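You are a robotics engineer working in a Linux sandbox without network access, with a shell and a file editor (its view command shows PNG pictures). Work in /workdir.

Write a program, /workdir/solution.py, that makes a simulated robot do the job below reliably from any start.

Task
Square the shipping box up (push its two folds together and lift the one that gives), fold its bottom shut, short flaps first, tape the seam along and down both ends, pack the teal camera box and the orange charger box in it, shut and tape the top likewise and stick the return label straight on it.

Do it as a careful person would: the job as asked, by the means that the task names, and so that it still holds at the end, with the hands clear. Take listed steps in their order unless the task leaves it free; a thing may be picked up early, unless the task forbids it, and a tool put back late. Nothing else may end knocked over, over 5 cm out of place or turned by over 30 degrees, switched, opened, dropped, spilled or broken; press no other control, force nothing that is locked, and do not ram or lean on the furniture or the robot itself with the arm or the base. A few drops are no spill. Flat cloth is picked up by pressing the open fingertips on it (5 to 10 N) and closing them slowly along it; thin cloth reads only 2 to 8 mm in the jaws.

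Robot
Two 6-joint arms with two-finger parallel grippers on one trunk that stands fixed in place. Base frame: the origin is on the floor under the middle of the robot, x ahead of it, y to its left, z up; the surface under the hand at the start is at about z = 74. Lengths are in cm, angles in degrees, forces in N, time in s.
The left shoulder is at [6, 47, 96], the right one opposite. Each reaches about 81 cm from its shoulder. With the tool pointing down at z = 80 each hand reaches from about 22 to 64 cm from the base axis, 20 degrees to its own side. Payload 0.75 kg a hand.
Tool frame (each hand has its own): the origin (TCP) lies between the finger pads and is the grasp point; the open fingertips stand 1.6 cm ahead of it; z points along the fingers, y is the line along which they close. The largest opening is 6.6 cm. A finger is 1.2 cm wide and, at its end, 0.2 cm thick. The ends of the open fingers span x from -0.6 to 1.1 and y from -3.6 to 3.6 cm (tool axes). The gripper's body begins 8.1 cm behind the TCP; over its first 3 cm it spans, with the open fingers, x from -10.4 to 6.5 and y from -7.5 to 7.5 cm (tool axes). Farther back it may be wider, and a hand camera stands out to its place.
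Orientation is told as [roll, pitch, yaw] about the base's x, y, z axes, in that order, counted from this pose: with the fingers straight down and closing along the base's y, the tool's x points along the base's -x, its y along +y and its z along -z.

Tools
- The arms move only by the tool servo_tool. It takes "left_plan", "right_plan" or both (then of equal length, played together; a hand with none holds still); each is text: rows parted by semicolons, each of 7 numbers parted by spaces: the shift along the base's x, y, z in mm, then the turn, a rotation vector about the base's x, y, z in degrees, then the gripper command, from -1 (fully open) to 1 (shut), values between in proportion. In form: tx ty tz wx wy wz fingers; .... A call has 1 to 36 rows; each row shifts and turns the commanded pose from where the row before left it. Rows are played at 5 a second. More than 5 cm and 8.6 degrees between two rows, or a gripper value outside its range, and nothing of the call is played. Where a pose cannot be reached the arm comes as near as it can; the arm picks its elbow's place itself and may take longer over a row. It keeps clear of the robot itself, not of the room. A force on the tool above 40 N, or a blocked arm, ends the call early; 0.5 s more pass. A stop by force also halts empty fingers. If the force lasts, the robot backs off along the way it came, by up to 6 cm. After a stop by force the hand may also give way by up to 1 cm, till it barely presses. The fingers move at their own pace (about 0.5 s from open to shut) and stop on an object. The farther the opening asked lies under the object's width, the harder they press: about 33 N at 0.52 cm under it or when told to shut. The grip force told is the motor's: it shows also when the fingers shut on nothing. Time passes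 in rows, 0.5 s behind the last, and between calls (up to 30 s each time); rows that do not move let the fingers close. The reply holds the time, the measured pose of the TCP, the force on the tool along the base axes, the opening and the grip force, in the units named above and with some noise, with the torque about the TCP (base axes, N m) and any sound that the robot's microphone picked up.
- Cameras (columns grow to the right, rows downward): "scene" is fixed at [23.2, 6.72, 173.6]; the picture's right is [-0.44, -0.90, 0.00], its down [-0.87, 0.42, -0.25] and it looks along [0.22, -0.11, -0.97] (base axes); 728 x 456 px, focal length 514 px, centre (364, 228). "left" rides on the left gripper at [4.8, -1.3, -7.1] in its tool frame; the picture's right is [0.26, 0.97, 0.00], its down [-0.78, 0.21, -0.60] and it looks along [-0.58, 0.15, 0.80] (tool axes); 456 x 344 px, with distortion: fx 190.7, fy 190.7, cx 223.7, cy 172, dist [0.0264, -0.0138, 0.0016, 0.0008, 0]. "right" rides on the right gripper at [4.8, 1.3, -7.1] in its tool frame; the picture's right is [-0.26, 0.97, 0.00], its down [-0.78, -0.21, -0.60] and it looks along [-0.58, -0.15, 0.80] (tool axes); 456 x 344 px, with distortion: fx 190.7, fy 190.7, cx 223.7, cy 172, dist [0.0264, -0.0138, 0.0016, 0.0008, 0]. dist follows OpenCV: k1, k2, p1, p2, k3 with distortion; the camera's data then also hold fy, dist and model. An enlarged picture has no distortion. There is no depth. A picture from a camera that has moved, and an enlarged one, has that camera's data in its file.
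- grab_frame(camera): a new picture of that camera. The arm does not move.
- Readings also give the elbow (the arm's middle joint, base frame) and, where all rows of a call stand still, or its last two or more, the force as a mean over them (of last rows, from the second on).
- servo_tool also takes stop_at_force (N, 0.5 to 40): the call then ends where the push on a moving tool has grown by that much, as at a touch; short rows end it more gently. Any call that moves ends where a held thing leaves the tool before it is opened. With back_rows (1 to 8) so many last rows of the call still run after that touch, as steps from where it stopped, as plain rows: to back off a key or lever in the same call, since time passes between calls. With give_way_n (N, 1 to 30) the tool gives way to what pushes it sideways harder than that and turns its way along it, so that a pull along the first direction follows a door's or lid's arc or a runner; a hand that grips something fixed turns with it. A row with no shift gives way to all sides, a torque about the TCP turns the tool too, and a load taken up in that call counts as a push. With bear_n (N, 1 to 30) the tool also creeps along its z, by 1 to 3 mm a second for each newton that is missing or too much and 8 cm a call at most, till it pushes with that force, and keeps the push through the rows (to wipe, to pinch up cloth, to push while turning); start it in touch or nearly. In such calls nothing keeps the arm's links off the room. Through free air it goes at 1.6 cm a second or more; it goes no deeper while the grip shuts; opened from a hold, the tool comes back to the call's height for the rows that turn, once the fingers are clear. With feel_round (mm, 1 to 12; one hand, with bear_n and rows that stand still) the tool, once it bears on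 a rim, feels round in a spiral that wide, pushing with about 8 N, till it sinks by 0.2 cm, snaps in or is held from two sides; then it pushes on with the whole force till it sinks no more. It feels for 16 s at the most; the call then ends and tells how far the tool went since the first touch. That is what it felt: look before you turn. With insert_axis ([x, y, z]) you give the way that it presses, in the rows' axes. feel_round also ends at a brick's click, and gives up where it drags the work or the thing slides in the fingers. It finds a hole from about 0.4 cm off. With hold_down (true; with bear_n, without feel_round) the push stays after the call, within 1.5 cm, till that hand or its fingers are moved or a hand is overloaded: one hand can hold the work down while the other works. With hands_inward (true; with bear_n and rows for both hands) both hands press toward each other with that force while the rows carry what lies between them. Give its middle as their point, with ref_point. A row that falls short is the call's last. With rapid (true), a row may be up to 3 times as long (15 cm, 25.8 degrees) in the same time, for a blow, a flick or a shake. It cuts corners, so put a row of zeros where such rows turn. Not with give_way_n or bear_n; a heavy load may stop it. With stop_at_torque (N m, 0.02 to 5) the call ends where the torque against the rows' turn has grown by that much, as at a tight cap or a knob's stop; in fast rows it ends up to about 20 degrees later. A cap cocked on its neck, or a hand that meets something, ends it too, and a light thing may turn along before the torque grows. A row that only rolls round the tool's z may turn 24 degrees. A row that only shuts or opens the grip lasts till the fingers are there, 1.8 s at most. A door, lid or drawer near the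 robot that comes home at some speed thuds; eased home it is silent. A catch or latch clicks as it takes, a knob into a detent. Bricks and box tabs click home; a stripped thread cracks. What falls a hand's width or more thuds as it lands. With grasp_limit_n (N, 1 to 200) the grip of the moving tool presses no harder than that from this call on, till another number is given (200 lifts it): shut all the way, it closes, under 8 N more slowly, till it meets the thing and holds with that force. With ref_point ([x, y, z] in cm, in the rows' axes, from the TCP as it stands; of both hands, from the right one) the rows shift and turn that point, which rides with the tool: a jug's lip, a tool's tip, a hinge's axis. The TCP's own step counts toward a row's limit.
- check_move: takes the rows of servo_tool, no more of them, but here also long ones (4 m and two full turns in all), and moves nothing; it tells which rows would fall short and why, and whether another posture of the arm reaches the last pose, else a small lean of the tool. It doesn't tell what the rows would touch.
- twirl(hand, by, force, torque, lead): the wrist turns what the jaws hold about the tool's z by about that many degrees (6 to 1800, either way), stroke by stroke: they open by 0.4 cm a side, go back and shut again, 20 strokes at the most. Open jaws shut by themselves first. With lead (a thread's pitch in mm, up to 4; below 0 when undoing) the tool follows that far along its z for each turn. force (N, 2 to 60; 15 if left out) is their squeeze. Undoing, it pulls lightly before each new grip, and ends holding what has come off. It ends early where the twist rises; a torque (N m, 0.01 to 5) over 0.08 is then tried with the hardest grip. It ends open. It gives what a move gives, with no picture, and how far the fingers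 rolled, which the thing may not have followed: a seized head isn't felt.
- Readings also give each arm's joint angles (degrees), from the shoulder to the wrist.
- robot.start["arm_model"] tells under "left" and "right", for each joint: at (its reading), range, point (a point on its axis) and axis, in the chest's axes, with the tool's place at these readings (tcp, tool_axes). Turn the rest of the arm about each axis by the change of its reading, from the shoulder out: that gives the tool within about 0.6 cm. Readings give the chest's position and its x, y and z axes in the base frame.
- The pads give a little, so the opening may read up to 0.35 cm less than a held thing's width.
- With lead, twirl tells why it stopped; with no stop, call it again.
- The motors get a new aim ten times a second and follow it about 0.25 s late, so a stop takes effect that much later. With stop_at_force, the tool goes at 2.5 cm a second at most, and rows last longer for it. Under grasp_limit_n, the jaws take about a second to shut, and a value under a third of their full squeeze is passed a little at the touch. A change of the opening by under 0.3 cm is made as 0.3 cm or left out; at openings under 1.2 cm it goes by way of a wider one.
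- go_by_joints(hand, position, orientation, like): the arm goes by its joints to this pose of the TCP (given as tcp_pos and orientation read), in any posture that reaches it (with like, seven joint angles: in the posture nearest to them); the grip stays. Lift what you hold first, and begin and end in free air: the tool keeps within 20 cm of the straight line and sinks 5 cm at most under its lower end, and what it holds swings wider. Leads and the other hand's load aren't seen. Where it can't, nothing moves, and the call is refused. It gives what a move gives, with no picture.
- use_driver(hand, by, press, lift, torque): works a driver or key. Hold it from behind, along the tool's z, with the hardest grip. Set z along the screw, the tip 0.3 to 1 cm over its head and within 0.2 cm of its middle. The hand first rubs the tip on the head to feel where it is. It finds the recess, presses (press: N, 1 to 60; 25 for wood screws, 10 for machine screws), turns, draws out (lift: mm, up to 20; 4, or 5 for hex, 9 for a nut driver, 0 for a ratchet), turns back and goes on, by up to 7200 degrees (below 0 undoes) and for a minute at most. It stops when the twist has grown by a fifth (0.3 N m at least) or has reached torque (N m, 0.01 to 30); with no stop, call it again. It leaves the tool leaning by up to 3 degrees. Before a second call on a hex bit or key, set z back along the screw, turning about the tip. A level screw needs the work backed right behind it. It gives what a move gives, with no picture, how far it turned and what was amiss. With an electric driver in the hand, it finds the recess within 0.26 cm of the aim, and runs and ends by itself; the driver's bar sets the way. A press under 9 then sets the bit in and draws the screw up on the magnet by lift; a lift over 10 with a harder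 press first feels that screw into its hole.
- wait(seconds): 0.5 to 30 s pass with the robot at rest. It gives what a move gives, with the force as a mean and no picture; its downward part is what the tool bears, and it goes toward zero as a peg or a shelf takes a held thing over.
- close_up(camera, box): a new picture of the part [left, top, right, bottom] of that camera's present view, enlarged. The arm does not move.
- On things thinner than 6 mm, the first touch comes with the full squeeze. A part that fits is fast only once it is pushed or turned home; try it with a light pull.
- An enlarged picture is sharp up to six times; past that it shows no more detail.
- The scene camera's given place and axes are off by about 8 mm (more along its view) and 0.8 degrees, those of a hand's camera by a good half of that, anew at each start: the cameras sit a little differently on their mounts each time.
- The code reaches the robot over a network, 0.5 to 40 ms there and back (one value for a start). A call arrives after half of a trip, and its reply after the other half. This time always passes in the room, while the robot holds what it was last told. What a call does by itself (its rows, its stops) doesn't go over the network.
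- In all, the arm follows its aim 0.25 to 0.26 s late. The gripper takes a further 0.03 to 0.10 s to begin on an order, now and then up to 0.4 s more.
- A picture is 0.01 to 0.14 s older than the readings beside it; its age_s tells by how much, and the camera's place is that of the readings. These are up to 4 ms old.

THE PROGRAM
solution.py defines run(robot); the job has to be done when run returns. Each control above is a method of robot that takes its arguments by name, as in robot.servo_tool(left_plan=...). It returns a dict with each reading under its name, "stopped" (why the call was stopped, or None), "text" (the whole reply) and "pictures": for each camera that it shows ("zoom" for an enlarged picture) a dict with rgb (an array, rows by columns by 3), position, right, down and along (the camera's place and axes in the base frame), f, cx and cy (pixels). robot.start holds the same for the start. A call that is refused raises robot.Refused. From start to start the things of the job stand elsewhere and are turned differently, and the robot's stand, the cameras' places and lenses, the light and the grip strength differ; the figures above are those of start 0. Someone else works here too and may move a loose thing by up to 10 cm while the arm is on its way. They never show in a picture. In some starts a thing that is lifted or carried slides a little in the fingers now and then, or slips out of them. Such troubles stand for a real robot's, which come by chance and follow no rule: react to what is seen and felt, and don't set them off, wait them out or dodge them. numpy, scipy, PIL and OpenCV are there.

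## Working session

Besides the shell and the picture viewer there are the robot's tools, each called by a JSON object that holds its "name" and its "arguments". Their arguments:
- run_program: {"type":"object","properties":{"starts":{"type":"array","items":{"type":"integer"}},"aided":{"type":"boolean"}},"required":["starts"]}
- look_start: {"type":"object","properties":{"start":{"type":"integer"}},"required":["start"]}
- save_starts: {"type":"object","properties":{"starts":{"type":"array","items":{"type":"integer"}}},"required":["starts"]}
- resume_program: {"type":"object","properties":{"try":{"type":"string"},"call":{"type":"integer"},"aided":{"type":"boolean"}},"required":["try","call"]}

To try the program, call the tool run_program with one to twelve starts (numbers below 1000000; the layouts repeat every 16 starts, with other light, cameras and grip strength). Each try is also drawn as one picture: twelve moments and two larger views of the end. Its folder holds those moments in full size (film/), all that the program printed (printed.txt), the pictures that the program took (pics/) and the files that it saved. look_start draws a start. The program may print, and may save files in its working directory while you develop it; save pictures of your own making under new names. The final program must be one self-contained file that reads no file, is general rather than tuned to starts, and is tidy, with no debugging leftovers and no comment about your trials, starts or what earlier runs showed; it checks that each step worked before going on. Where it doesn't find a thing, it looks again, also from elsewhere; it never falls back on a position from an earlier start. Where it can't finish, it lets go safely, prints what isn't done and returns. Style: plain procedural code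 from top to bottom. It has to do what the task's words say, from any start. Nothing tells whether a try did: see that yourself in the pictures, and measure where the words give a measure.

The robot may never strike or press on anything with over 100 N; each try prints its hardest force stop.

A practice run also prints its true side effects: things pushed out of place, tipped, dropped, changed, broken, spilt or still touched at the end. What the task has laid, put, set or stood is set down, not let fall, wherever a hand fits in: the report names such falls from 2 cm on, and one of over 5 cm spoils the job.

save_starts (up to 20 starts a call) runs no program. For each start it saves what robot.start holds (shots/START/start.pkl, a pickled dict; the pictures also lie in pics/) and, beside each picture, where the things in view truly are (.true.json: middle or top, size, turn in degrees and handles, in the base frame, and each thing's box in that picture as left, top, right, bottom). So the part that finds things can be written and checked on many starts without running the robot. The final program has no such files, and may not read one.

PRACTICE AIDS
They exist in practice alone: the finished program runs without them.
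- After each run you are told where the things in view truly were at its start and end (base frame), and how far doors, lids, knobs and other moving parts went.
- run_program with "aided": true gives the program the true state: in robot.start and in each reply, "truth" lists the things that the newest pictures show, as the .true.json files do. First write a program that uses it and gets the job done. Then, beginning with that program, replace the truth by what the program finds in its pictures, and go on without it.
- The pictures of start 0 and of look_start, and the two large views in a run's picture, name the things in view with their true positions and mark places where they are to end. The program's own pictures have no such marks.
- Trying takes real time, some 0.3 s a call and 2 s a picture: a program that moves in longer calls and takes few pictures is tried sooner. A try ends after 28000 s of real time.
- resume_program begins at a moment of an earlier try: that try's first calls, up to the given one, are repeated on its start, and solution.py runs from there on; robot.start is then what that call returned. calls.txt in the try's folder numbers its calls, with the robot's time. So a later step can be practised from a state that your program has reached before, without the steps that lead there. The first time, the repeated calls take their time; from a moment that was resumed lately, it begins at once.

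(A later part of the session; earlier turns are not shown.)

```bash
cd /workdir && cat dev/job.py
```

```text
FLAT_HEADINGS = (96, 90, 84)


# ---------------------------------------------------------------- the job

def room_for(wish, yaws, clear, borne, wrists=()):
    """The box's place and heading, near those wished for, at which there is room for a piece of work.

    Given in the box's axes are points that have to stay clear, to lie on the table, and to be reached by the left wrist."""
    places = np.append(wish, S['table']) + grid(14, .5)

    def costs(yaw):
        at = lambda points: places[:, None] + np.reshape(points, (-1, 3)) @ [heading(yaw), heading(yaw - 90), Z]
        x, y, z = np.moveaxis(at(clear) - S['table'] * Z, -1, 0)
        lacks = (x + 1.5 - S['foot'](y) - .7 * z, (2 - apart(at(clear), LABEL)) * (z < 9), (1.5 - apart(at(clear), GUN)) * (z < 7),
                 (21 - x) * (z < 10), S['near'] + 1 - at(borne)[..., 0], np.linalg.norm(at(wrists) - S['shoulder']['left'], axis=-1) - 57)
        return np.linalg.norm(places[:, :2] - wish, axis=1) + .3 * abs(yaw - yaws[0]) + 6 * sum(lack.max(1, initial=0) for lack in lacks)
    yaw = min(yaws, key=lambda yaw: costs(yaw).min())
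    return places[costs(yaw).argmin()], yaw


def rectangle(length, width, z):
    return [(i * length / 2, j * width / 2, z) for i, j in ((1, 1), (1, 0), (1, -1), (0, -1), (-1, -1), (-1, 0), (-1, 1), (0, 1))]


def standing_room(wish, yaw, clear=(), wrists=()):
    return room_for(wish, (yaw,), rectangle(22.4, 16.4, 0) + list(clear), rectangle(22.4, 8, 0), wrists)


def expect(good, trouble):
    if not good:
        raise Amiss(trouble)


def off_by(name, to, yaw):
    """How far a thing is from this pose, with 3 degrees counting as a centimetre."""
    return max(np.linalg.norm((S['at'][name][0] - to)[:2]), abs(wrap(S['at'][name][1] - yaw, 180)) / 3)


def see_item(name):
    return see(name, ('scene', 'left'), ('left',), turns=90)


def make_room():
    """Set the small boxes aside where they are in the way of the work."""
    for name in sorted(SIZES, key=lambda name: -S['at'][name][0][1]):
        c, u, v = see_item(name)
        length, width, _ = S['size'][name]
        if c[1] - abs(u[1]) * length / 2 - abs(v[1]) * width / 2 < 22 or apart(c, LABEL) < 7:
            places = np.array([(x, y, S['table']) for x in np.arange(max(S['near'] + 5, 30), 52) for y in np.arange(28, 40)])
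            spots = places[:, None] + rectangle(width, length, 0)
            room = np.minimum.reduce([apart(spots, TEAL if name == ORANGE else ORANGE).min(1) - 3, apart(spots, LABEL).min(1) - 5,
                                      S['far left'] - places[:, 1] - 7])
            to = places[np.argmin(np.linalg.norm(places[:, :2] - [36, 28], axis=1) + .3 * np.linalg.norm(places - c, axis=1)
                                  - 8 * np.minimum(room, 0))]
            set_aside(name, to, 90)
            see_item(name)
            expect(off_by(name, to, 90) < 4, 'the %s is not where it was to be set' % name)
    see_box()


def loosen_creases():
    """Slide the flat box to where both hands can work on it, and bend a flap up to lift its upper wall by."""
    if long_flaps()['left'] > -55:
        to, yaw = flat_room((43.5, -3), FLAT_HEADINGS, False)
        slide_flat(*flat_room(to[:2], (yaw, *FLAT_HEADINGS, 102, 108), True), stay=True)
        bend_back_flap()
        see_box()
    expect(long_flaps()['left'] <= -55, 'the flap does not stand up')


def square_up():
    for _ in range(4):
        if S['box']['wall'] < 20:
            c, yaw = S['at'][BOX]
            to, yaw = flat_room(c[:2], (np.clip(yaw, 84, 98), *FLAT_HEADINGS), False)
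            if off_by(BOX, to, yaw) > (2 if S['box']['wall'] < 7 else 4):
                slide_flat(to, yaw)
        if S['box']['wall'] < 7:
            crack_walls()
            see_box()
        if 7 <= S['box']['wall'] < 70:
            push_folds()
            see_box()
    expect(70 <= S['box']['wall'] <= 110, 'the box is not square')


def stand_box():
    if not S['box']['rim']:
        stand_up(*standing_room((39, -6), 83))
        see_box()
    to, yaw = standing_room((42, -6), 160)
    if off_by(BOX, to, yaw) > 4:
        carry(to, yaw)
        see_box()
    expect(off_by(BOX, to, yaw) < 5, 'the box does not stand in its place')


def fold_bottom_short_flaps():
    if max(S['box']['flaps'][1::2]) < 12:
        crease_short_flaps(*standing_room((42, -6), 160))
        see_box()
    if min(S['box']['flaps'][1::2]) < 86:
        fold_short_flaps(False)
        see_box()
    expect(min(S['box']['flaps'][1::2]) >= 86, 'a short flap has sprung up')


def taping_place():
    rim = S['box']['rim']
    return standing_room((42, -11) if rim > UPRIGHT else (44, -11.5), 174, clear=[(-24, 0, rim + 6), (21, 0, 0)])


def tape():
    """With the left hand on the shut flaps, tape the seam."""
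    see_box(free=('right',))
    expect(long_flaps()['right'] >= 70, 'the long flaps are not shut')
    taped = use_gun(tape_seam) or use_gun(tape_seam)
    move(left=[(None, None, None, FREE), (S['goal']['left'][0] + 4 * Z + 4 * frame()[2],)])
    if np.linalg.norm(S['strayed'][0]) > 3.5 or abs(S['strayed'][1]) > 20:
        use_gun(lambda: True)
    see_box()
    expect(taped, 'the tape has not run all the way')
    expect(S['taped'], 'no tape shows on the seam')


def seal_bottom():
    shut_bottom(*taping_place())
    tape()


def turn_upright():
    if S['box']['rim'] > UPRIGHT:
        turn_over(standing_room((38, -8), S['at'][BOX][1], clear=[(-7.6, 21, 4), (-2, 22, 5), (13, 0, 0)])[0])
        see_box()


def open_top():
    spread_long_flaps(*standing_room((S['near'] + 13, 1), 180, clear=[(15, 0, 0)], wrists=[(-1.1, 3.8, 24)]), -62)
    see_box()
    expect(max(long_flaps().values()) < -12, 'the long flaps stand in the way')


def pack_item(name, slot, cant):
    if not inside(name):
        see_item(name)
        pack(name, slot, cant)
        see_box()
        see(name, CAMERAS, (), 4, 20)
    expect(inside(name), 'the %s is not in the box' % name)


def inside(name):
    c, u, v = frame()
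    return abs((S['at'][name][0] - c) @ u) < 10 and abs((S['at'][name][0] - c) @ v) < 6


def pack_teal():
    pack_item(TEAL, 4.8, 13)


def pack_orange():
    pack_item(ORANGE, -1.1, 0)


def seal_top():
    to, yaw = taping_place()
    if off_by(BOX, to, yaw) > 1.5:
        spread_long_flaps(to, yaw)
        see_box()
    shut_top()
    tape()


def put_label():
    see(LABEL, ('scene', 'left'), ('left',))
    if label_waits() is not False:
        roll = take_label()
        expect(not label_waits(), 'the label has not come off')
        stick_label(roll)
    park(*HANDS)
    see_box()
    askew = label_on_box()
    expect(askew is not None, 'the label does not show on the box')
    if askew > 10:
        print('The label lies askew by %.0f degrees.' % askew)


JOB = ((survey, 'find the things'), (make_room, 'make room'), (loosen_creases, 'loosen the creases'), (square_up, 'square the box up'),
       (stand_box, 'stand it on end'), (fold_bottom_short_flaps, 'fold the short bottom flaps'), (seal_bottom, 'shut and tape the bottom'),
       (turn_upright, 'turn the box over'), (open_top, 'open the top'), (pack_teal, 'pack the teal camera box'),
       (pack_orange, 'pack the orange charger box'), (seal_top, 'shut and tape the top'), (put_label, 'stick the label on'))


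def attempt(step, times=4):
    """Try a step a few times, letting go and looking at the box anew after each trouble; tells whether it worked."""
    for tries in range(times):
        try:
            if tries:
                let_go()
                if step is not survey:
                    see_box()
            step()
            return True
        except (Amiss, S['robot'].Refused) as trouble:
            print('Trouble:', trouble)
    return False


def run(robot):
    begin(robot)
    for k, (step, _) in enumerate(JOB):
        if not attempt(step):
            print('Not done:', '; '.join(what for _, what in JOB[k:]))
            break
    attempt(let_go)


def flat_room(wish, yaws, wedging):
    """Where the flat box has room for a finger to get under its flap, or for its folds to be pushed."""
    rim = [(11, 0, 0), (11, 6, 0), *((along, 13.1, 0) for along in (11, 2, -8, -18, -27))]
    if wedging:
        return room_for(wish, yaws, rim + [(-16, -21, 5)], [(-16, -14.3, 0)], [(12.9, 0, 17.7)])
    return room_for(wish, yaws, rim + [(-30.5, 3.6, 0), (19, 5.5, 7), (19, 10, 8), (25, 1, 3), (-3, -19, 5)], [(-16, -5, 0), (-8.3, -9, 0)],
                    [(12.9, 0, 17.7), (10.1, -5.4, 17.1)])


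def slide_flat(to, yaw, stay=False):
    """Slide the flat box to this place; with stay, the left hand goes on holding it there."""
    for near in (1.8, 2.2, 3):
        pinned = drag_flat(to, yaw) and stay
        if pinned:
            see_box(free=('right',))
            if off_by(BOX, to, yaw) < near:
                return
        let_go()
        see_box()
        if not stay and off_by(BOX, to, yaw) < near:
            return
    raise Amiss('the flat box does not slide to its place')


def use_gun(work):
    """Take the tape gun, do this work with it, and lay it back in its place; gives what the work gives."""
    for _ in range(3):
        see_gun()
        home = [now - strayed for now, strayed in zip(S['at'][GUN], S['strayed'])]
        try:
            take_gun()
            return work()
        except Amiss as trouble:
            print('Trouble:', trouble)
            if S['held']:
                return False
            let_go('right')
        finally:
            if S['held']:
                return_gun(*home)
                see_gun()
                S['strayed'] = [now - was for now, was in zip(S['at'][GUN], home)]
    raise Amiss('the tape gun cannot be taken')


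def see_gun():
    return see(GUN, ('scene', 'right'), ('right',))
```

```bash
cd /workdir && sed -n 200,335p dev/steps.py
```

```text
    ready(**ways)
    still_there(BOX)
    move(**{hand: [(None, None, OPEN), way[1]] for hand, way in ways.items()}, step=2)
    move(**{hand: [(None, None, SHUT)] * 4 for hand in HANDS})
    for hand in HANDS:
        pinch(hand, *CARD, 'a short flap')
    move(**{hand: way[2:5] for hand, way in ways.items()}, step=.7, twist=3)
    S['at'][BOX] = to, yaw
    for k in (5, 6, 7):
        move(**{hand: [(*way[k], None, -3 * SIDE[hand] * heading(yaw))] for hand, way in ways.items()}, step=.4, twist=3)
    call('wait', seconds=3)
    S['box'].update(wall=90, flaps=(flaps[0], 18, flaps[2], 18))
    move(**{hand: [(*holding(hand, 1, 18), None, FREE), *[(None, None, gap(4))] * 3, holding(hand, 1, 18, 7)] for hand in HANDS}, step=1.5, twist=4)


def on_short_flap(hand, c, u, rim, a, off=0., hold=False):
    """The pose and push of a hand whose shut fingertips bear on its short flap at angle a, or stand off it.

    A hand that is to hold the flap ends near the hinge and leant back, out of the long flaps' way."""
    out = SIDE[hand] * u
    if hold:
        a = min(a, 124)
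        radius, slant = np.interp(a, (0, 40, 100), (7, 6, 4.3)), np.interp(a, (0, 100), (30, 44))
    else:
        radius, slant = np.interp(a, (0, 40, 90), (7, 6, 5.5)), np.interp(a, (0, 90, 150), (30, 22, 0) if hand == 'left' else (8, 12, 0))
    outer = out * cos(a) + Z * sin(a)
    tip = c + 11.2 * out + (2.5 + .7 * hold) * np.cross(u, Z) + (rim - .3) * Z + radius * (Z * cos(a) - out * sin(a)) + (.6 + off) * outer
    axes = tool(lean(-out, slant), x=-out)
    if hand == 'right':
        axes = turn(u, -np.interp(a, (0, 80, 120), (28, 12, 0))) @ axes
    axes = leaning(hand, tip, axes)
    return at_tip(tip, axes), axes, None, -outer * (0 if off else np.interp(a, (0, 12, 40, 90), (2, 6, 5, 3)))


def fold_short_flaps(hold):
    """Push both short flaps in at once, so far down into the box that they spring back to about level.

    With hold, the near flap meets what is packed before that, and the left hand stays on it."""
    (c, u, _), rim, flaps = frame(), S['box']['rim'], S['box']['flaps']
    first = dict(zip(HANDS, np.clip(flaps[1::2], 0, 90)))
    at = lambda hand, a, off=0.: on_short_flap(hand, c, u, rim, max(a, first[hand]), off, hold and hand == 'left')
    angles = range(0, 151, 10)
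    ready(**{hand: [(at(hand, 0, 4)[0] + 3 * Z, at(hand, 0, 7)[1])] + [at(hand, a) for a in angles] for hand in HANDS})
    still_there(BOX)
    move(**{hand: [(*at(hand, 0, 4)[:2], SHUT), at(hand, 0, 1)] for hand in HANDS}, step=1.5)
    for part in (angles[:4], angles[4:10], angles[10:]):
        move(**{hand: [at(hand, a) for a in part] for hand in HANDS}, step=.7)
    S['box']['flaps'] = (flaps[0], 96, flaps[2], 96)
    call('wait', seconds=20)
    move(**{hand: [at(hand, a, .1) for a in (140, 120, 100, 90)] + [at(hand, 90, 6), at(hand, 80, 10)]
            for hand in HANDS[hold:]}, step=1.5)
    if hold:
        go('left', push=-11 * Z)


def on_long_flap(hand, c, u, rim, a, off=0.):
    """The pose and push of a hand whose shut fingertips bear on its long flap at angle a, or stand off it."""
    out = SIDE[hand] * np.cross(u, Z)
    axes = tool(lean(unit(-out - .1 * u), np.interp(a, (-45, 40), (75, 55))), x=-Z)
    radius = np.interp(a, (-40, 0, 40, 90), (6.2, 6.8, 6.4, 5.7) if hand == 'left' else (6.2, 6.5, 5.7, 4.3))
    outer = out * cos(a) + Z * sin(a)
    along = np.interp(a, (30, 80), (2, 5.5 if hand == 'left' else 0))
    tip = c + along * u + 8.2 * out + rim * Z + radius * (Z * cos(a) - out * sin(a)) + (np.interp(a, (40, 90), (.4, .75)) + off) * outer
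    return at_tip(tip, axes), axes, None, -outer * (0 if off else np.interp(a, (-40, 0, 80, 90), (1, 2, 4, 6 if rim > UPRIGHT else 10)))


def reach_long_flap(hand, rest):
    """Bring shut fingertips to a long flap where it rests."""
    c, u, v = frame()
    at = lambda a, off=0.: on_long_flap(hand, c, u, S['box']['rim'], a, off)
    ready(**{hand: [(at(rest, 5)[0] + 5 * Z + 3 * SIDE[hand] * v, at(rest)[1]), *map(at, np.linspace(rest, 90, 10))]})
    move(**{hand: [(*at(rest, 4)[:2], SHUT), at(rest, 1)]}, step=1.5)


def push_long_flaps(most, **rests):
    """Push one long flap, or both evenly, so far down from where they rest, and stay on them."""
    c, u, _ = frame()
    angles = (*np.arange(min(rests.values()), most - 5, 10), most)
    for part in filter(None, (angles[:4], angles[4:])):
        move(**{hand: [on_long_flap(hand, c, u, S['box']['rim'], max(a, min(rest, most))) for a in part] for hand, rest in rests.items()}, step=.5)


def hold_seam():
    """Move the left fingertips onto the seam, where they hold both long flaps, and take the right hand away."""
    S['box']['flaps'] = CLOSED
    c, u, v = frame()
    for _ in range(3):
        here, spot = S['goal']['left'][0], on_long_flap('left', c, u, S['box']['rim'], 90)[0] - 4.2 * v
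        if abs((spot - here) @ v) > .7:
            move(left=[(here + 1.1 * Z, None, None, FREE), (spot + 1.1 * Z,), (spot, None, None, -5 * Z)], step=.5)
            c, u, v = follow(BOX, 'scene')
    here = S['goal']['right'][0]
    move(right=[(here + .7 * Z - v, None, None, FREE), (here + 3 * Z - 4 * v,), (here + 10 * Z - 8 * v,)], step=1.5)
    go('left', push=-10 * Z)


def shut_bottom(to, yaw):
    """Crease each long flap of the light, empty box while the other is held; then fold both down at once."""
    rests, most = long_flaps(), dict(right=38, left=-5)
    if rests['left'] < -10 and rests['right'] < 25:
        at = pinch_long_flaps(most, to, yaw)
        for hand in most:
            move(**{hand: [at(hand, a) for a in np.linspace(rests[hand], most[hand], 7)]}, step=.6, twist=4)
            rests[hand] = min(.55 * most[hand] + .45 * rests[hand], 5)
            move(**{hand: [(*at(hand, rests[hand]), None, -5 * Z if hand == 'right' else FREE)]}, step=1.5, twist=5)
        for hand in HANDS:
            move(**{hand: [(None, None, None, FREE), *[(None, None, gap(4.5))] * 3, at(hand, rests[hand], 7)]}, step=1.5)
            reach_long_flap(hand, rests[hand])
            if hand == 'left':
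                push_long_flaps(45, left=rests[hand])
                move(left=[on_long_flap(hand, to, heading(yaw), ON_FLAPS, a, .5) for a in (30, 15, 0)], step=1.)
        rests = dict(left=0, right=5)
    else:
        for hand in HANDS:
            reach_long_flap(hand, rests[hand])
    push_long_flaps(90, **rests)
    hold_seam()


def shut_top():
    """Fold the short flaps in, and the right long flap onto the one that the left hand holds; then the left long flap."""
    rests = long_flaps()
    if rests['right'] < 35:
        fold_short_flaps(True)
    reach_long_flap('right', rests['right'])
    push_long_flaps(90, right=rests['right'])
    if not parked('left'):
        pos, axes = S['goal']['left']
        move(left=[(None, None, None, FREE), (pos - 5 * axes[:, 2] + Z,), (pos - 12 * axes[:, 2] + 4 * Z,)], step=1.)
    reach_long_flap('left', rests['left'])
    push_long_flaps(90, left=rests['left'])
    hold_seam()


def carry(to, yaw):
    """Pinch the right short flap of the empty, open box and stand the box elsewhere."""
```

```bash
cd /workdir && cat dev/core.py
```

```text
import math

import cv2
import numpy as np
from scipy import ndimage, optimize
from scipy.spatial.transform import Rotation

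HANDS = ('left', 'right')
SIDE = {'left': 1, 'right': -1}
X, Y, Z = np.eye(3)
DOWN = np.diag([-1., 1., -1.])
FREE = np.zeros(3)
EMPTY = (0., FREE, FREE)                    # a hand's load: its weight, its middle and the point that it pushes with
OPEN, SHUT = -1., 1.
TIP = 1.6                                   # fingertips ahead of the TCP
BULK = np.array([(-10.4, 0, -8.1), (-10.4, 0, -11.1), (6.5, 0, -8.1), (0, 7.5, -11.1), (0, -7.5, -11.1), (0, 0, -20)])    # the hand's outline
FINGERS = np.array([(x * (.7 + .2 * back), y * (3.6 + .4 * back), TIP - back) for x in (1, -1) for y in (1, -1) for back in range(10)])
UPPER, FORE, WRIST, CRANK = 30.585, 30., 20., 11.23
LOWEST = np.array([-175, -104, 2, -175, -105, -175.])
HIGHEST = np.array([175, 70, 178, 175, 126, 175.])
HOME = np.array([15., -19., 102.])                   # shoulder and elbow angles of an arm held high at its side
INWARD = np.array([48., -24., 100.])                 # and of one held high toward the middle
FRICTION = np.array([.2, .48, .48, .2, .24, .2])     # degrees that a moving joint trails its aim
SAG = np.array([0, .02, .012, .02, .02, 0])          # degrees per cm of lever under gravity
GIVE = np.array([.5, .27, .21, .7, .45, 5.]) / 100     # degrees that a joint yields per N cm
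S = {}                                      # what the program knows at the moment


class Amiss(Exception):
    """A step has not done what it should."""


# ---------------------------------------------------------------- geometry

def sin(a):
    return np.sin(np.radians(a))


def cos(a):
    return np.cos(np.radians(a))


def unit(v):
    return np.array(v, float) / np.linalg.norm(v)


def wrap(a, period=360.):
    return (a + period / 2) % period - period / 2


def heading(a):
    return np.array([cos(a), sin(a), 0.])


def bearing(v):
    return math.degrees(math.atan2(v[1], v[0]))


def turn(axis, degrees):
    x, y, z = unit(axis)
    k = np.array([[0, -z, y], [z, 0, -x], [-y, x, 0]])
    return np.eye(3) + sin(degrees) * k + (1 - cos(degrees)) * k @ k


def turn_between(a, b):
    return Rotation.from_matrix(b @ a.T).as_rotvec(degrees=True)


def tool(z, x=None, y=None):
    """Tool axes with the fingers along z, and the tool's x or y as near as can be to the one given."""
    z = unit(z)
    if x is None:
        x = np.cross(y, z)
    x = unit(x - z * (np.array(x) @ z))
    return np.column_stack([x, np.cross(z, x), z])


def at_tip(point, axes):
    return np.array(point, float) - TIP * axes[:, 2]


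def gap(width):
    return 1 - 2 * width / 6.6


# ---------------------------------------------------------------- arms

def chain(hand, q):
    """Joint points, joint axes, TCP and tool axes at these joint angles."""
    s = SIDE[hand]
    shoulder = S['shoulder'][hand]
    m = turn(Z, -s * q[0])
    axes = [-s * Z, m[:, 1], m[:, 1]]
    elbow = shoulder + UPPER * m @ [sin(q[1] + CRANK), 0, cos(q[1] + CRANK)]
    m = m @ turn(Y, q[1] + q[2])
    axes.append(-s * m[:, 2])
    wrist = elbow + FORE * m[:, 2]
    m = m @ turn(Z, -s * q[3])
    axes.append(m[:, 1])
    m = m @ turn(Y, q[4])
    axes.append(-s * m[:, 2])
    m = m @ turn(Z, -s * q[5])
    return np.array([shoulder, shoulder, elbow, wrist, wrist, wrist]), np.array(axes), wrist + WRIST * m[:, 2], m


def solve(hand, pos, axes, near=None):
    """Joint angles for a pose: the posture nearest to near, else both postures; None where it is out of reach."""
    s = SIDE[hand]
    d = pos - WRIST * axes[:, 2] - S['shoulder'][hand]
    reach = np.linalg.norm(d)
    if not 5 < reach < UPPER + FORE - .1:
        return None
    slope = math.degrees(math.acos(d[2] / reach))
    q1 = slope - CRANK - math.degrees(math.acos((UPPER ** 2 + reach ** 2 - FORE ** 2) / (2 * UPPER * reach)))
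    q2 = slope - q1 + math.degrees(math.acos((FORE ** 2 + reach ** 2 - UPPER ** 2) / (2 * FORE * reach)))
    m = (turn(Z, bearing(d)) @ turn(Y, q1 + q2)).T @ axes
    q3, q4, q5 = -s * bearing(m[:, 2]), math.degrees(math.acos(np.clip(m[2, 2], -1, 1))), -s * bearing([-m[2, 0], m[2, 1]])
    both = np.array([[-s * bearing(d), q1, q2, q3, q4, q5], [-s * bearing(d), q1, q2, wrap(q3 + 180), -q4, wrap(q5 + 180)]])
    if near is None:
        return both
    both = near + wrap(both - near)
    return both[np.abs(both - near).sum(1).argmin()]


def slack(q):
    """How many degrees the joints stay from their ends."""
    return -99. if q is None else min((q - LOWEST).min(), (HIGHEST - q).min(), q[2] - 27)


def between(a, b, part):
    return a[0] + (b[0] - a[0]) * part, Rotation.from_rotvec(turn_between(a[1], b[1]) * part, degrees=True).as_matrix() @ a[1]


def trace(hand, poses, q):
    """The least slack of the joints, and of the hand to the robot's own base, on the way through these poses from posture q."""
    least = slack(q)
    for a, b in zip(poses, poses[1:]):
        count = 1 + int(max(np.linalg.norm(b[0] - a[0]) / 3, np.linalg.norm(turn_between(a[1], b[1])) / 8))
        for k in range(count):
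            pos, axes = between(a, b, (k + 1) / count)
            q, last = solve(hand, pos, axes, q), q
            if q is None:
                return -99.
            if pos[0] < 40 and pos[2] < 92:
                pos, axes = chain(hand, q - S['offset'][hand])[2:]
            x, _, z = (pos + BULK @ axes.T).T
            least = min(least, slack(q), 45 - np.abs(q - last).max(), 6 * np.max([x - 18, z - 87.5, (x + .65 * z - 72.6) / 1.2], axis=0).min())
    return least


def posture(hand, poses):
    """The posture at the first of these poses from which the arm gets through them best, and its slack."""
    both = solve(hand, *poses[0][:2])
    if both is None:
        return None, -99.
    slacks = [trace(hand, poses, q) for q in both]
    best = np.argmax([min(least, 12) - .01 * np.abs(q - S['joints'][hand]).sum() for q, least in zip(both, slacks)])
    return both[best], slacks[best]


def leaning(hand, tip, axes, spare=3):
    """These tool axes, leant toward the shoulder as far as it takes to bring the fingertips to tip."""
    about = np.cross(tip - S['shoulder'][hand], Z)
    for angle in range(0, 70, 2):
        leant = turn(about, angle) @ axes
        if posture(hand, [(at_tip(tip, leant), leant)])[1] > spare:
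            return leant
    return axes


def joints(hand):
    return np.delete(np.array(S['now'][hand + '_joint angles'], float), 2) + S['offset'][hand]


def pose(hand):
    """The TCP and the tool axes, put right by what is known of the joints' zero points."""
    q = joints(hand)
    (pos, axes), true, read = reading(hand), chain(hand, q)[2:], chain(hand, q - S['offset'][hand])[2:]
    return pos + true[0] - read[0], true[1] @ read[1].T @ axes


def call(name, **arguments):
    reply = getattr(S['robot'], name)(**arguments)
    if 'left_tcp_pos' in reply:
        S['now'] = reply
        S['heard'] += str(reply.get('heard') or '')
    return reply


def aim_for(hand, pos, axes, push):
    """The command that brings a soft arm to this pose and makes it push there with this force."""
    last = S['joints'][hand]
    q = solve(hand, pos, axes, last)
    if q is None:
        return pos, axes
    points, joint_axes, tcp, m = chain(hand, q)
    weight, middle, nose = S['load'][hand]
    own, load, levers = (np.cross(joint_axes, tcp + m @ at - points) for at in (FREE, middle, nose))
    change = q - last + .3 * GIVE * (levers @ (push - S['push'][hand]))
    S['joints'][hand], S['push'][hand] = q, push
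    S['lead'][hand] = np.clip(S['lead'][hand] + 3 * change, -FRICTION, FRICTION)
    return chain(hand, q - S['offset'][hand] + S['lead'][hand] + SAG * own[:, 2] + GIVE * (levers @ push + weight * load[:, 2]))[2:]


def resync(hand):
    """After a stop the commanded pose is the one that is read."""
    S['aim'][hand], S['goal'][hand], S['joints'][hand] = reading(hand), pose(hand), joints(hand)
    S['lead'][hand], S['push'][hand] = np.zeros(6), FREE


def row_to(hand, pos, axes, grip, push):
    aim = aim_for(hand, pos, axes, push)
    shift, twist = aim[0] - S['aim'][hand][0], turn_between(S['aim'][hand][1], aim[1])
    part = min(1., 4.95 / max(np.linalg.norm(shift), 1e-9), 8.5 / max(np.linalg.norm(twist), 1e-9))
    S['aim'][hand] = (S['aim'][hand][0] + part * shift,
                      Rotation.from_rotvec(part * twist, degrees=True).as_matrix() @ S['aim'][hand][1])
    S['goal'][hand], S['grip'][hand] = (pos, axes), grip
    return ' '.join('%.3f' % v for v in (*(10 * part * shift), *(part * twist), grip))


def move(step=3.5, twist=7., left=None, right=None, **options):
    """Take one hand or both through lists of (TCP, axes, grip, push); what is None or left out stays as it is."""
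    ways = {hand: way for hand, way in zip(HANDS, (left, right)) if way}
    last = {hand: (*S['goal'][hand], S['grip'][hand], S['push'][hand]) for hand in ways}
    rows = []
    for i in range(max(len(way) for way in ways.values())):
        ends, count = {}, 1
        for hand, way in ways.items():
            given = (*way[min(i, len(way) - 1)], None, None, None)
            ends[hand] = [old if new is None else new for old, new in zip(last[hand], given)]
            count = max(count, np.linalg.norm(ends[hand][0] - last[hand][0]) / step,
                        np.linalg.norm(turn_between(last[hand][1], ends[hand][1])) / twist,
                        np.linalg.norm(ends[hand][3] - last[hand][3]) / 4)
        count = math.ceil(count - 1e-6)
        for k in range(1, count + 1):
            rows.append({hand: (*between(last[hand], end, k / count), end[2], last[hand][3] + (end[3] - last[hand][3]) * k / count)
                         for hand, end in ends.items()})
        last = ends
    for first in range(0, len(rows), 36):
        reply = call('servo_tool', **{hand + '_plan': ';'.join(row_to(hand, *row[hand]) for row in rows[first:first + 36])
                                      for hand in ways}, **options)
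        if reply['stopped'] or 'out of reach' in reply['text']:
            for hand in ways:
                resync(hand)
            if reply['stopped']:
                raise Amiss(reply['stopped'])
            break


def go(hand, pos=None, axes=None, grip=None, push=None, **options):
    move(**{hand: [(pos, axes, grip, push)]}, **options)


def shift(hand, by, **options):
    go(hand, S['goal'][hand][0] + by, **options)


def set_grip(hand, grip, rows=3, **options):
    move(**{hand: [(None, None, grip)] * rows}, **options)


def force(hand):
    return np.array(S['now'][hand + '_contact_force'], float)


def touch(hand, way=-Z, reach=4., step=.25):
    """Feel along this way in short steps till the hand is held up; gives the TCP there."""
    behind, borne = [], []
    for _ in range(int(reach / step)):
        shift(hand, step * way)
        behind.append((S['goal'][hand][0] - pose(hand)[0]) @ way)
        borne.append(-force(hand) @ way)
        if borne[-1] > 20 or (behind[-1] - min(behind) > .25 and borne[-1] > max(min(borne) + 4, 10)):
            shift(hand, -way * behind[-1])
            return S['goal'][hand][0]
    raise Amiss('the hand met nothing')


def by_joints(hand, q):
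    """Send the arm to these joint angles; tells whether it went."""
    like = q - S['offset'][hand]
    pos, axes = chain(hand, like)[2:]
    try:
        call('go_by_joints', hand=hand, position=pos.tolist(), like=np.insert(like, 2, 0).tolist(),
             orientation=Rotation.from_matrix(axes @ DOWN).as_euler('xyz', degrees=True).tolist())
    except S['robot'].Refused:
        return False
    resync(hand)
    S['aim'][hand] = pos, axes
    return True


def swing(hand, q):
    """At the high place, turn the wrist to these angles; a flip is made by the joints, with the wrist nearly straight."""
    twist, bend, roll = S['joints'][hand][3:]
    if bend * q[4] < 0 or abs(twist - q[3]) > 100:
        zero = S['offset'][hand][4]
        glide(**{hand: np.append(HOME, (twist, zero + math.copysign(15, bend), roll))})
        any(by_joints(hand, np.append(HOME, (q[3], zero + math.copysign(bent, q[4]), q[5]))) for bent in (12, 6, 20))
    glide(**{hand: np.append(HOME, q[3:])})


def begin(robot):
    start = robot.start
    S.update(robot=robot, now=start, heard='', held=None, aim={}, goal={}, joints={}, lead={}, push={}, grip=dict.fromkeys(HANDS, OPEN))
    S['first'] = {name: value for name, value in start.items() if name.startswith(HANDS)}
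    S['shoulder'] = {hand: np.array(start['chest position']) + start['arm_model'][hand]['point'][1] for hand in HANDS}
    S['offset'] = dict.fromkeys(HANDS, np.zeros(6))
    S['load'] = dict.fromkeys(HANDS, EMPTY)
    S['cameras'] = start['pictures']
    S['mount'] = dict.fromkeys(S['cameras'], np.zeros(6))
    for hand in HANDS:
        resync(hand)


def glide(**targets):
    """Take the arms to these joint angles, each joint turning evenly."""
    count = max(math.ceil(np.abs(q - S['joints'][hand]).max() / 12) for hand, q in targets.items())
    ways = {hand: [chain(hand, S['joints'][hand] + (q - S['joints'][hand]) * (k + 1) / count)[2:] for k in range(count)]
            for hand, q in targets.items() if np.abs(q - S['joints'][hand]).max() > 1}
    if ways:
        move(**ways, step=4.5, twist=8)


def parked(hand):
    return np.abs(S['joints'][hand][:3] - HOME).max() < 2


def park(*hands):
    glide(**{hand: np.append(HOME, S['joints'][hand][3:]) for hand in hands})


def ready(**ways):
    """By way of the high place at their sides, bring hands to the first of these poses, in the posture that suits the rest."""
    postures = {hand: posture(hand, way)[0] for hand, way in ways.items()}
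    if any(q is None for q in postures.values()):
        raise Amiss('it is out of reach')
    park(*ways)
    for hand, q in postures.items():
        swing(hand, q)
    glide(**postures)
    trim(*ways)


def reading(hand, reply=None):
    """The TCP and the tool axes as they are read."""
    reply = reply or S['now']
    return (np.array(reply[hand + '_tcp_pos'], float),
            Rotation.from_euler('xyz', reply[hand + '_orientation'], degrees=True).as_matrix() @ DOWN)


def pinch(hand, least, most, what):
    """Shut the fingers, and see that they hold something between so thin and so thick."""
    if S['grip'][hand] != SHUT:
        set_grip(hand, SHUT, 5)
    if not least < S['now'][hand + '_width'] < most:
        raise Amiss('the fingers missed ' + what)


def let_go(*hands):
    """Set down what is held, draw the hands back and up from the work, and park them."""
    hands, ways = hands or HANDS, {}
    for hand in hands:
        if S['held'] == hand:
            if S['now'][hand + '_width'] > 1:
                go(hand, push=FREE)
                touch(hand, reach=30, step=.7)
            S['held'], S['load'][hand] = None, EMPTY
        if not parked(hand):
            (pos, axes), width = pose(hand), S['now'][hand + '_width']
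            back = pos - 5 * axes[:, 2] + Z
            ways[hand] = [(pos, axes, gap(min(width + 1.5, 6.6)) if width > .1 else None, FREE)] * 3 + [(back,), (back + 7 * Z,)]
    if ways:
        move(**ways, step=1.5)
    park(*hands)


def trim(*hands):
    """Let the hands come to rest in free air, and take what they are off their goals for a drift of the commanded pose."""
    call('wait', seconds=.5)
    for hand in hands:
        (pos, axes), goal, aim = pose(hand), S['goal'][hand], S['aim'][hand]
        S['aim'][hand] = aim[0] + pos - goal[0], axes @ goal[1].T @ aim[1]


def creep(hand, pos, way):
    """Take a short step to pos, allowing along this way for what the hand has been off its last goal."""
    go(hand, pos + way * np.clip(.8 * (S['goal'][hand][0] - pose(hand)[0]) @ way, -.3, .3), step=.4)
```

```bash
cd /workdir && cat dev/see.py; cat dev/dbg.py
```

```text
BOX, TEAL, ORANGE, LABEL, GUN = 'shipping box', 'teal camera box', 'orange charger box', 'return label', 'tape gun'
CAMERAS = ('scene', *HANDS)
SIZES = {TEAL: (11.5, 5, 4.2), ORANGE: (9, 5, 3.4)}
RADIUS = {BOX: 22, TEAL: 13, ORANGE: 13, LABEL: 14, GUN: 20}
ENOUGH = {BOX: .17, TEAL: .22, ORANGE: .22, LABEL: .22, GUN: .2}      # how clearly a thing's edges have to show
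FOOTPRINTS = {LABEL: [((2.9, 0), (5.3, 5.9), 0), (0, (5.7, 3.8), 0)], GUN: [((3.7, -1.1), 0, 5.4)]}    # middle, half size, round rim


# ---------------------------------------------------------------- where the things are

def shape_of(name):
    if name == BOX:
        return box_shape(**S['box'])
    if name in SIZES:
        length, width, height = S['size'][name]
        return shaped(slab((-length / 2, length / 2), (-width / 2, width / 2), (0, height)))
    return label_feeder() if name == LABEL else tape_gun()


def frame(name=BOX):
    """A thing's place on the table, its own level x axis, and the level axis to the right of that."""
    c, yaw = S['at'][name]
    return c, heading(yaw), heading(yaw - 90)


def middle_of(name):
    c, u, _ = frame(name)
    if name != BOX:
        return c + 4 * Z
    return c + .8 * S['box']['rim'] * Z if S['box']['rim'] else c + 8 * (Z * sin(S['box']['wall']) - u * cos(S['box']['wall']))


def apart(points, name):
    """How far these points are from a thing's footprint; below zero inside it."""
    c, u, v = frame(name)
    gaps = []
    for middle, half, rim in FOOTPRINTS.get(name) or [(0, np.array(S['size'][name][:2]) / 2, 0)]:
        beyond = np.abs((points - c) @ np.column_stack([u, v]) - middle) - half
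        gaps.append(np.linalg.norm(np.maximum(beyond, 0), axis=-1) + np.minimum(beyond.max(-1), 0) - rim)
    return np.min(gaps, axis=0)


def table_shade(shot):
    if 'shade' not in shot:
        seen = colours(shot, np.array([44, 0, S['table']]) + grid(45, 1.5))
        wood = seen[np.abs(seen[:, 1] - .4) < .2]
        shot['shade'] = np.median(wood, axis=0) if len(wood) else np.array([5, .38, 0])
    return shot['shade']


def coloured(name, shots):
    """A test that tells at which places the top of a small box would show its colour, or the white of glare."""
    def test(places):
        tops = places[:, None] + grid(1.4, 1.4) + S['size'][name][2] * Z
        votes = np.zeros(len(places), bool)
        for shot in shots:
            light, red, _ = np.moveaxis(colours(shot, tops) - table_shade(shot), -1, 0)
            votes |= (red < -.4 if name == TEAL else (red > .15) | (red > -.45) & (light > .2)).sum(1) >= 3
        others = [other for other in (LABEL, TEAL, ORANGE) if other != name and other in S['found']]
        return votes & np.all([places[:, 0] < S['foot'](places[:, 1])] + [apart(places, other) > 1.5 for other in others], axis=0)
    return test


def read_walls(shots, c, yaw):
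    """Set the walls' angle that suits the pictures best; gives the box's place with it."""
    slides = np.arange(-5, 5.1, .25)[:, None] * heading(yaw)
    angles = [a for a in S['box']['wall'] + np.arange(-20, 20.1, 2) if a > 2]
    fits = np.array([sum(match(shots, shape, c, yaw, level, slides)[0] for level in (1, 2))
                     for a in angles for shape in [box_shape(**dict(S['box'], wall=a))]])
    i, j = np.unravel_index(fits.argmax(), fits.shape)
    S['box']['wall'] = angles[i]
    return c + slides[j]


def read_flap(shots, c, yaw, k):
    """Set the angle of a flap that suits best what the box's other edges leave unexplained."""
    box = S['box']
    faces = box_faces(**box)
    others = faces[:4 + k] + faces[5 + k:]
    shots = [without(shot, shaped(faces, others), c, yaw) for shot in shots]

    def fit(flaps):
        faces = box_faces(**dict(box, flaps=flaps))
        shape = shaped(faces, faces[4 + k:5 + k])
        likely = 3 * np.exp(-((flaps[k] - box['flaps'][k]) / 20) ** 2)
        return likely + sum(match(shots, shape, c, yaw, level)[2][0] for level in (1, 2))
    box['flaps'] = max(((*box['flaps'][:k], a, *box['flaps'][k + 1:]) for a in range(-111, 150 if k % 2 else 105, 3)), key=fit)


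def tape_shows(shots, c, yaw):
    """Tell whether a strip of tape lies flat along the seam."""
    found = [locate(shots, tape_strip(S['box']['rim'] + up), c, yaw, 1.5, 5) for up in (-.2, .15, .5)]
    return any(clear > .36 and abs((at - c) @ heading(yaw - 90)) < 2 for at, _, clear, _ in found)


def find(name, shots, reach, turns, flaps=None):
    """Look for a thing in these pictures, near where it should be; tells whether it shows clearly.

    With flaps, the angles of the box's walls and of these of its flaps are read, too."""
    before = dict(S['box'])
    for wall in (before['wall'], *((65, 115) if before['rim'] else (5, 40, 80)))[:1 if flaps is None else 9]:
        S['box'] = dict(before, wall=wall)
        c, yaw, clear, seen = locate(shots, shape_of(name), *S['at'][name], reach, turns, coloured(name, shots) if name in SIZES else None)
        if flaps is not None:
            for _ in range(2):
                c, yaw, *_ = locate(shots, shape_of(name), read_walls(shots, c, yaw), yaw, 1, 4)
            S['taped'] = min(before['flaps'][::2]) > 20 and tape_shows(shots, c, yaw)
            for k in flaps:
                if S['taped']:
                    S['box']['flaps'] = CLOSED
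                elif k % 2 == 0 or max(S['box']['flaps'][::2]) < 35:
                    read_flap(shots, c, yaw, k)
            c, yaw, clear, seen = locate(shots, shape_of(name), c, yaw, 1, 2)
        if clear > ENOUGH[name] and seen * len(shots) > .55:
            S['at'][name] = c, yaw
            S['found'].add(name)
            return True
    S['box'] = before
    return False


def views(point, radius, cameras, free):
    """Ever more pictures of a place: by these cameras, by the others, then by the free hands from other places."""
    shots = []
    for k, group in enumerate((cameras, [camera for camera in CAMERAS if camera not in cameras], ('scene', *free), ('scene', *free))):
        for hand in free * (k > 1):
            peer(hand, point, (HOME, INWARD)[k - 2])
        if set(group) & set(free):
            call('wait', seconds=.5)
        shots += filter(None, [look(camera, point, radius + 4 * k) for camera in group])
        if group and shots:
            yield shots


def see(name, cameras=('scene',), free=(), reach=11.5, turns=25, flaps=None):
    """Find a thing anew; those of the cameras that ride on free hands are first turned toward it."""
    point = middle_of(name)
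    for hand in free:
        if hand in cameras:
            peer(hand, point)
    for k, shots in enumerate(views(point, RADIUS[name], cameras, free)):
        if find(name, shots, reach + (8 if name in SIZES else 2) * k, min(turns * (1 + k), max(turns, 90)), flaps):
            return frame(name)
    raise Amiss('the %s is not to be seen' % name)


def see_box(free=HANDS):
    """Find the box and how its walls and flaps stand; the flap that a hand is holding down is taken to be shut."""
    flaps = (2,) if not S['box']['rim'] else (0, 2, 1, 3) if free == HANDS else (0,)
    return see(BOX, ('scene', *free), free, flaps=flaps)


def still_there(name, *cameras):
    """Make sure that a thing has not been moved while the arms were on their way."""
    c, yaw = S['at'][name]
    shots = list(filter(None, [look(camera, middle_of(name), RADIUS[name]) for camera in cameras or ('scene',)]))
    if shots:
        here, _, clear, seen = locate(shots, shape_of(name), c, yaw, 1.5, 4)
        if clear > ENOUGH[name] and np.linalg.norm(here - c) < (1.3 if name == BOX else .7) or seen * len(shots) < .4:
            return
        if name in SIZES or find(name, shots, 11.5, 25) and np.linalg.norm(S['at'][name][0] - c) > 1.3:
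            raise Amiss('the %s has been moved' % name)
        S['at'][name] = c, yaw


def table_edge(shots, c, out):
    """How far along this direction from the base axis the table is seen to reach, from c on."""
    offsets = np.arange(2, 45, .3)
    points = c + offsets[:, None, None] * out + np.arange(-20, 20.1)[:, None] * np.cross(out, Z)
    woody = np.hstack([np.exp(-(((colours(shot, points) - table_shade(shot)) / [.7, .14, .1]) ** 2).sum(-1)) for shot in shots])
    last = np.cumsum(np.nansum(woody - .3, axis=1) - .1).argmax()
    step = np.nansum(woody[:-4] - woody[4:], axis=1) * (np.abs(offsets[2:-2] - offsets[last]) < 6)
    return c @ out + offsets[step.argmax() + 2 if step.max() > 10 else last]


def survey():
    """Learn the cameras' and the arms' errors, and find the table, the flat box, the small boxes and the label."""
    earlier = calibrate()
    plane = np.linalg.lstsq(S['leaflet'] * [0, 1, 1] + X, S['leaflet'][:, 0], rcond=None)[0]
    S.update(table=74., found=set(), strayed=(FREE, 0.), size=dict(SIZES), box=dict(rim=None, wall=3.2, flaps=FLAT),
             foot=np.poly1d([plane[1], plane[0] + 74 * plane[2]]))
    left, middle = np.array([46, 18, 74.]), np.array([45, -11, 74.])
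    S['at'] = {BOX: (middle, 90), LABEL: (left + 12 * X, 0), TEAL: (left - 5 * X, 0), ORANGE: (left - 7 * X, 0),
               GUN: (np.array([47, -51, 74.]), 10)}
    peer('left', left)
    peer('right', middle)
    call('wait', seconds=.5)
    shots = list(filter(None, [look(*view) for view in (('scene', left, 27), ('left', left, 29), ('scene', middle, 27), ('right', middle, 29))]))
    for name, reach, turns in ((BOX, 18, 35), (LABEL, 20, 40), (TEAL, 24, 90), (ORANGE, 24, 90)):
        if not find(name, shots, reach, turns):
            see(name, CAMERAS, HANDS, reach, turns)
    S['near'], S['far left'] = -table_edge(shots, np.array([40, 0, 74.]), -X), table_edge(shots, left + 6 * X, Y)
    nudges = (grid(.45, .15)[:, None] + np.arange(-1.3, 1.31, .1)[:, None] * Z).reshape(-1, 3)
    best = {name: nudges[match(shots + earlier, shape_of(name), *S['at'][name], 2, nudges)[2].argmax()] for name in S['found']}
    S['table'] += np.median([nudge[2] for nudge in best.values()])
    for name, (c, yaw) in S['at'].items():
        S['at'][name] = np.append((c + best.get(name, 0))[:2], S['table']), yaw


def follow(name, *cameras):
    """Take up a small shift of a thing that the hands are working on, if the pictures show it."""
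    shots = list(filter(None, [look(camera, middle_of(name), RADIUS[name]) for camera in cameras]))
    if shots:
        find(name, shots, 3, 6)
    return frame(name)


def label_waits():
    """Tell whether the white label shows on its dark feeder."""
    c, u, _ = frame(LABEL)
    for shots in views(middle_of(LABEL), RADIUS[LABEL], ('scene',), ()):
        lights = np.concatenate([colours(shot, c + 2 * u + 7.5 * Z + grid(3, .5))[:, 0] - table_shade(shot)[0] for shot in shots])
        if np.isfinite(lights).sum() > 15:
            return np.nanmedian(lights) > -.4
    return None


def label_on_box():
    """By how many degrees the label is seen to lie askew on the box; None where it doesn't show there."""
    c, u, v = frame()
    middle, sheet = c - 4.2 * v, shaped([], slab((-5.7, 5.7), (-3.8, 3.8), (0, S['box']['rim'] + .2))[:1])
    for shots in views(middle_of(BOX), RADIUS[BOX], CAMERAS, HANDS):
        at, yaw, clear, _ = locate(shots, sheet, middle, bearing(u), 5, 35)
        if clear > ENOUGH[LABEL] + .1:
            return abs(yaw - bearing(u))
    return None
# ---- development helpers
import json, pickle, os, builtins, time, sys, re, traceback
np.set_printoptions(precision=2, suppress=True, linewidth=200)
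D = {'n': 0}
_m = re.search(r'start(\d+)', os.getcwd()); START = int(_m.group(1)) if _m else 0
def print(*a, **k):
    with open('log.txt', 'a') as f: builtins.print(*a, file=f, **k)
def f1(v, n=1): return ' '.join(f'{x:.{n}f}' for x in v)
def where():
    skip = ('call', 'move', 'go', 'shift', 'set_grip', 'g', '<lambda>', '<listcomp>', '<genexpr>', 'where', 'attempt', 'run', 'exp', 'job', '<module>', 'glide')
    fr = [f for f in traceback.extract_stack() if f.filename == where.__code__.co_filename and f.name not in skip]
    return '/'.join(f.name for f in fr[1:4] or fr) + (':%d' % fr[min(len(fr)-1, 1)].lineno if fr else '')
_call = call
def call(name, **kw):
    try: r = _call(name, **kw)
    except S['robot'].Refused as e:
        D['n'] += 1; print(f"[{D['n']}] REFUSED", name, str(e)[:100], where()); raise
    D['n'] += 1
    if 'truth' in r: D['truth'] = {t['name']: t for t in r['truth']}; D.setdefault('all', {}).update(D['truth'])
    if 'left_tcp_pos' in r:
        with open('data.jsonl', 'a') as f:
            f.write(json.dumps({'n': D['n'], 'name': name, 'by': where(), 'kw': {k: v for k, v in kw.items() if 'plan' not in k}, 'push': {h: np.array(S['push'][h]).tolist() for h in HANDS},
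                                'pose': {h: pose(h)[0].tolist() for h in HANDS},
                                'goal': {h: [np.array(S['goal'][h][0]).tolist(), S['goal'][h][1].tolist()] for h in HANDS}, 'r': {k: v for k, v in r.items() if k not in ('pictures',)}})+'\n')
        for l in r['text'].split('\n'):
            if l and not l.startswith(('left_', 'right_', 'left joints', 'right joints', 'chest', 'clock', 'stops so', 'heard: rip')): print(f"[{D['n']}] >>", l[:150], '@', where())
    if name == 'grab_frame': cv2.imwrite(f"p{D['n']:04d}_{kw['camera'][0]}.png", r['pictures'][kw['camera']]['rgb'][..., ::-1])
    return r
_look = look
def look(camera, point, radius):
    shot = _look(camera, point, radius)
    if shot:
        nm = f"p{D['n']:04d}_z{camera[0]}"; cv2.imwrite(nm+'.png', shot['rgb'][..., ::-1]); D['shots'] = D.get('shots', [])[-5:]+[nm]
        pickle.dump(({k: v for k, v in shot.items() if k != 'rgb'}, dict(truth=D.get('truth'), all=D.get('all'), tag=where(), point=point, S={k: S.get(k) for k in ('shoulder', 'offset', 'at', 'box', 'size', 'table', 'found', 'foot')})), open(nm+'.pkl', 'wb'))
        shot['name'] = nm
    return shot
def true_box():
    T = D.get('truth') or {}; s = ''
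    if BOX in T:
        t = T[BOX]; s += f"c={f1(t['centre'])} yaw={t['yaw']:.0f} tilt={t['tilt']}"
    ab = {'left': 'L', 'right': 'R', 'front': 'F', 'back': 'K', 'wall': 'w', 'top': 't', 'bottom': 'b', 'flap': ''}
    return s+' '+' '.join(sorted((''.join(ab[w] for w in n.split()[2:])[::-1]+f"={t['now']:.0f}") for n, t in T.items() if 'now' in t and abs(t['now']) >= .5))
def true_of(name):
    if name == BOX: return true_box()
    t = (D.get('truth') or {}).get({GUN: 'red tape gun'}.get(name, name))
    return t and f"{f1(t['centre'])} yaw={t['yaw']} tilt={t['tilt']}"
_locate = locate
def locate(*a, **k):
    r = D['located'] = _locate(*a, **k); return r
_find = find
def find(name, shots, *a, **k):
    ok = _find(name, shots, *a, **k); c, yaw, clear, seen = D['located']
    b = S['box']
    print(f"[{D['n']}] {'saw' if ok else 'MISS'} {name.split()[0]} {''.join(s['camera'][0] for s in shots)} {f1(c[:2])} {yaw:.0f} q={clear:.2f}/{seen:.2f}", f"w{b['wall']:.0f} f{f1(b['flaps'], 0)}" if name == BOX else '', '| T', true_of(name))
    return ok
_still = still_there
def still_there(name, *cameras):
    c = S['at'][name][0]; D['located'] = None
    try: _still(name, *cameras)
    finally:
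        if D['located']:
            h, _, clear, seen = D['located']
            if clear < ENOUGH[name]+.03 or np.linalg.norm(h-c) > .5: print(f"[{D['n']}] still {name.split()[0]} d={f1((h-c)[:2])} q={clear:.2f}/{seen:.2f}")
def show(hands=HANDS, tag=''):
    r = S['now']
    for h in ([hands] if isinstance(hands, str) else hands):
        p, R = pose(h); c, Rc = S['goal'][h]
        print(f"[{D['n']}]{tag} {h[0].upper()} p={f1(p)} e={f1(p-c)} eR={f1(turn_between(Rc, R), 0)} F={f1(r[h+'_contact_force'], 0)} w={r[h+'_width']}")
def snap(cam='scene'): return call('grab_frame', camera=cam)['pictures'][cam]
def tr(tag=''): print(f"[{D['n']}] T{tag}", true_box())
def mark(tag='end', quiet=False):
    pickle.dump(({k: v for k, v in S.items() if k not in ('robot', 'cameras', 'now')} | {'now': {k: v for k, v in S['now'].items() if k not in ('pictures', 'truth')}}, D), open(f'state_{tag}.pkl', 'wb'))
    if not quiet: print('MARK', tag, D['n'], 't=%.0f' % S['now']['clock'])
def marked(name):
    f = globals()[name]
    def g(*a, **k):
        D['count'] = D.get('count', {}); D['count'][name] = D['count'].get(name, 0)+1
        mark(f"{name}{D['count'][name]}", True); return f(*a, **k)
    globals()[name] = g
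for _n in ('drag_flat bend_back_flap crack_walls push_folds stand_up carry crease_short_flaps fold_short_flaps shut_bottom shut_top reach_long_flap push_long_flaps hold_seam take_gun tape_seam return_gun '
           'turn_over spread_long_flaps pack set_aside take_label stick_label tape').split(): marked(_n)
_tape_seam = tape_seam
def tape_seam():
    S['sounds'] = (); ok = _tape_seam(); print(f"[{D['n']}] tape", ok, [(x.count('rip'), x.count('snap')) for x in S['sounds']], 'grip %.0f' % S['now']['right_grasp_force']); return ok
_room = room_for
def room_for(*a, **k):
    r = _room(*a, **k); print('  room', f1(r[0][:2]), round(r[1])); return r
def init(robot):
    if RESUME:
        s, d = pickle.load(open(RESUME, 'rb')); S.update(s); D.update(d); S['robot'] = robot; S['cameras'] = pickle.load(open(D['cameras'], 'rb')); S.setdefault('strayed', (FREE, 0.))
    else:
        begin(robot); D['cameras'] = os.path.abspath('cameras.pkl'); pickle.dump(S['cameras'], open('cameras.pkl', 'wb')); D['truth'] = {t['name']: t for t in robot.start.get('truth', [])}
def job(first='survey', last='put_label', retry=4):
    names = [s.__name__ for s, _ in JOB]
    for step, _ in JOB[names.index(first):names.index(last)+1]:
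        mark(step.__name__)
        if not retry: step()
        elif not attempt(step, retry): print('GAVE UP', step.__name__); break
        if step is survey: print('table %.2f near %.1f left %.1f foot %.1f' % (S['table'], S['near'], S['far left'], S['foot'](-10)))
    mark('end')
def run(robot):
    t = time.time()
    try: init(robot); exp(robot)
    except Exception:
        print('\n'.join(l.strip()[:150] for l in traceback.format_exc().split('\n')[-11:] if l.strip() and '^' not in l and '~' not in l)); mark('crash')
    print('real', round(time.time()-t))
    _call('close_up', camera='scene', box=[0, 0, 24, 15])
def shown(name):
    f = globals()[name]
    def g(*a, **k):
        r = f(*a, **k); print(f"[{D['n']}] {name}", r, D.get('located') and 'q=%.2f' % D['located'][2]); return r
    globals()[name] = g
shown('label_waits'); shown('label_on_box')
```

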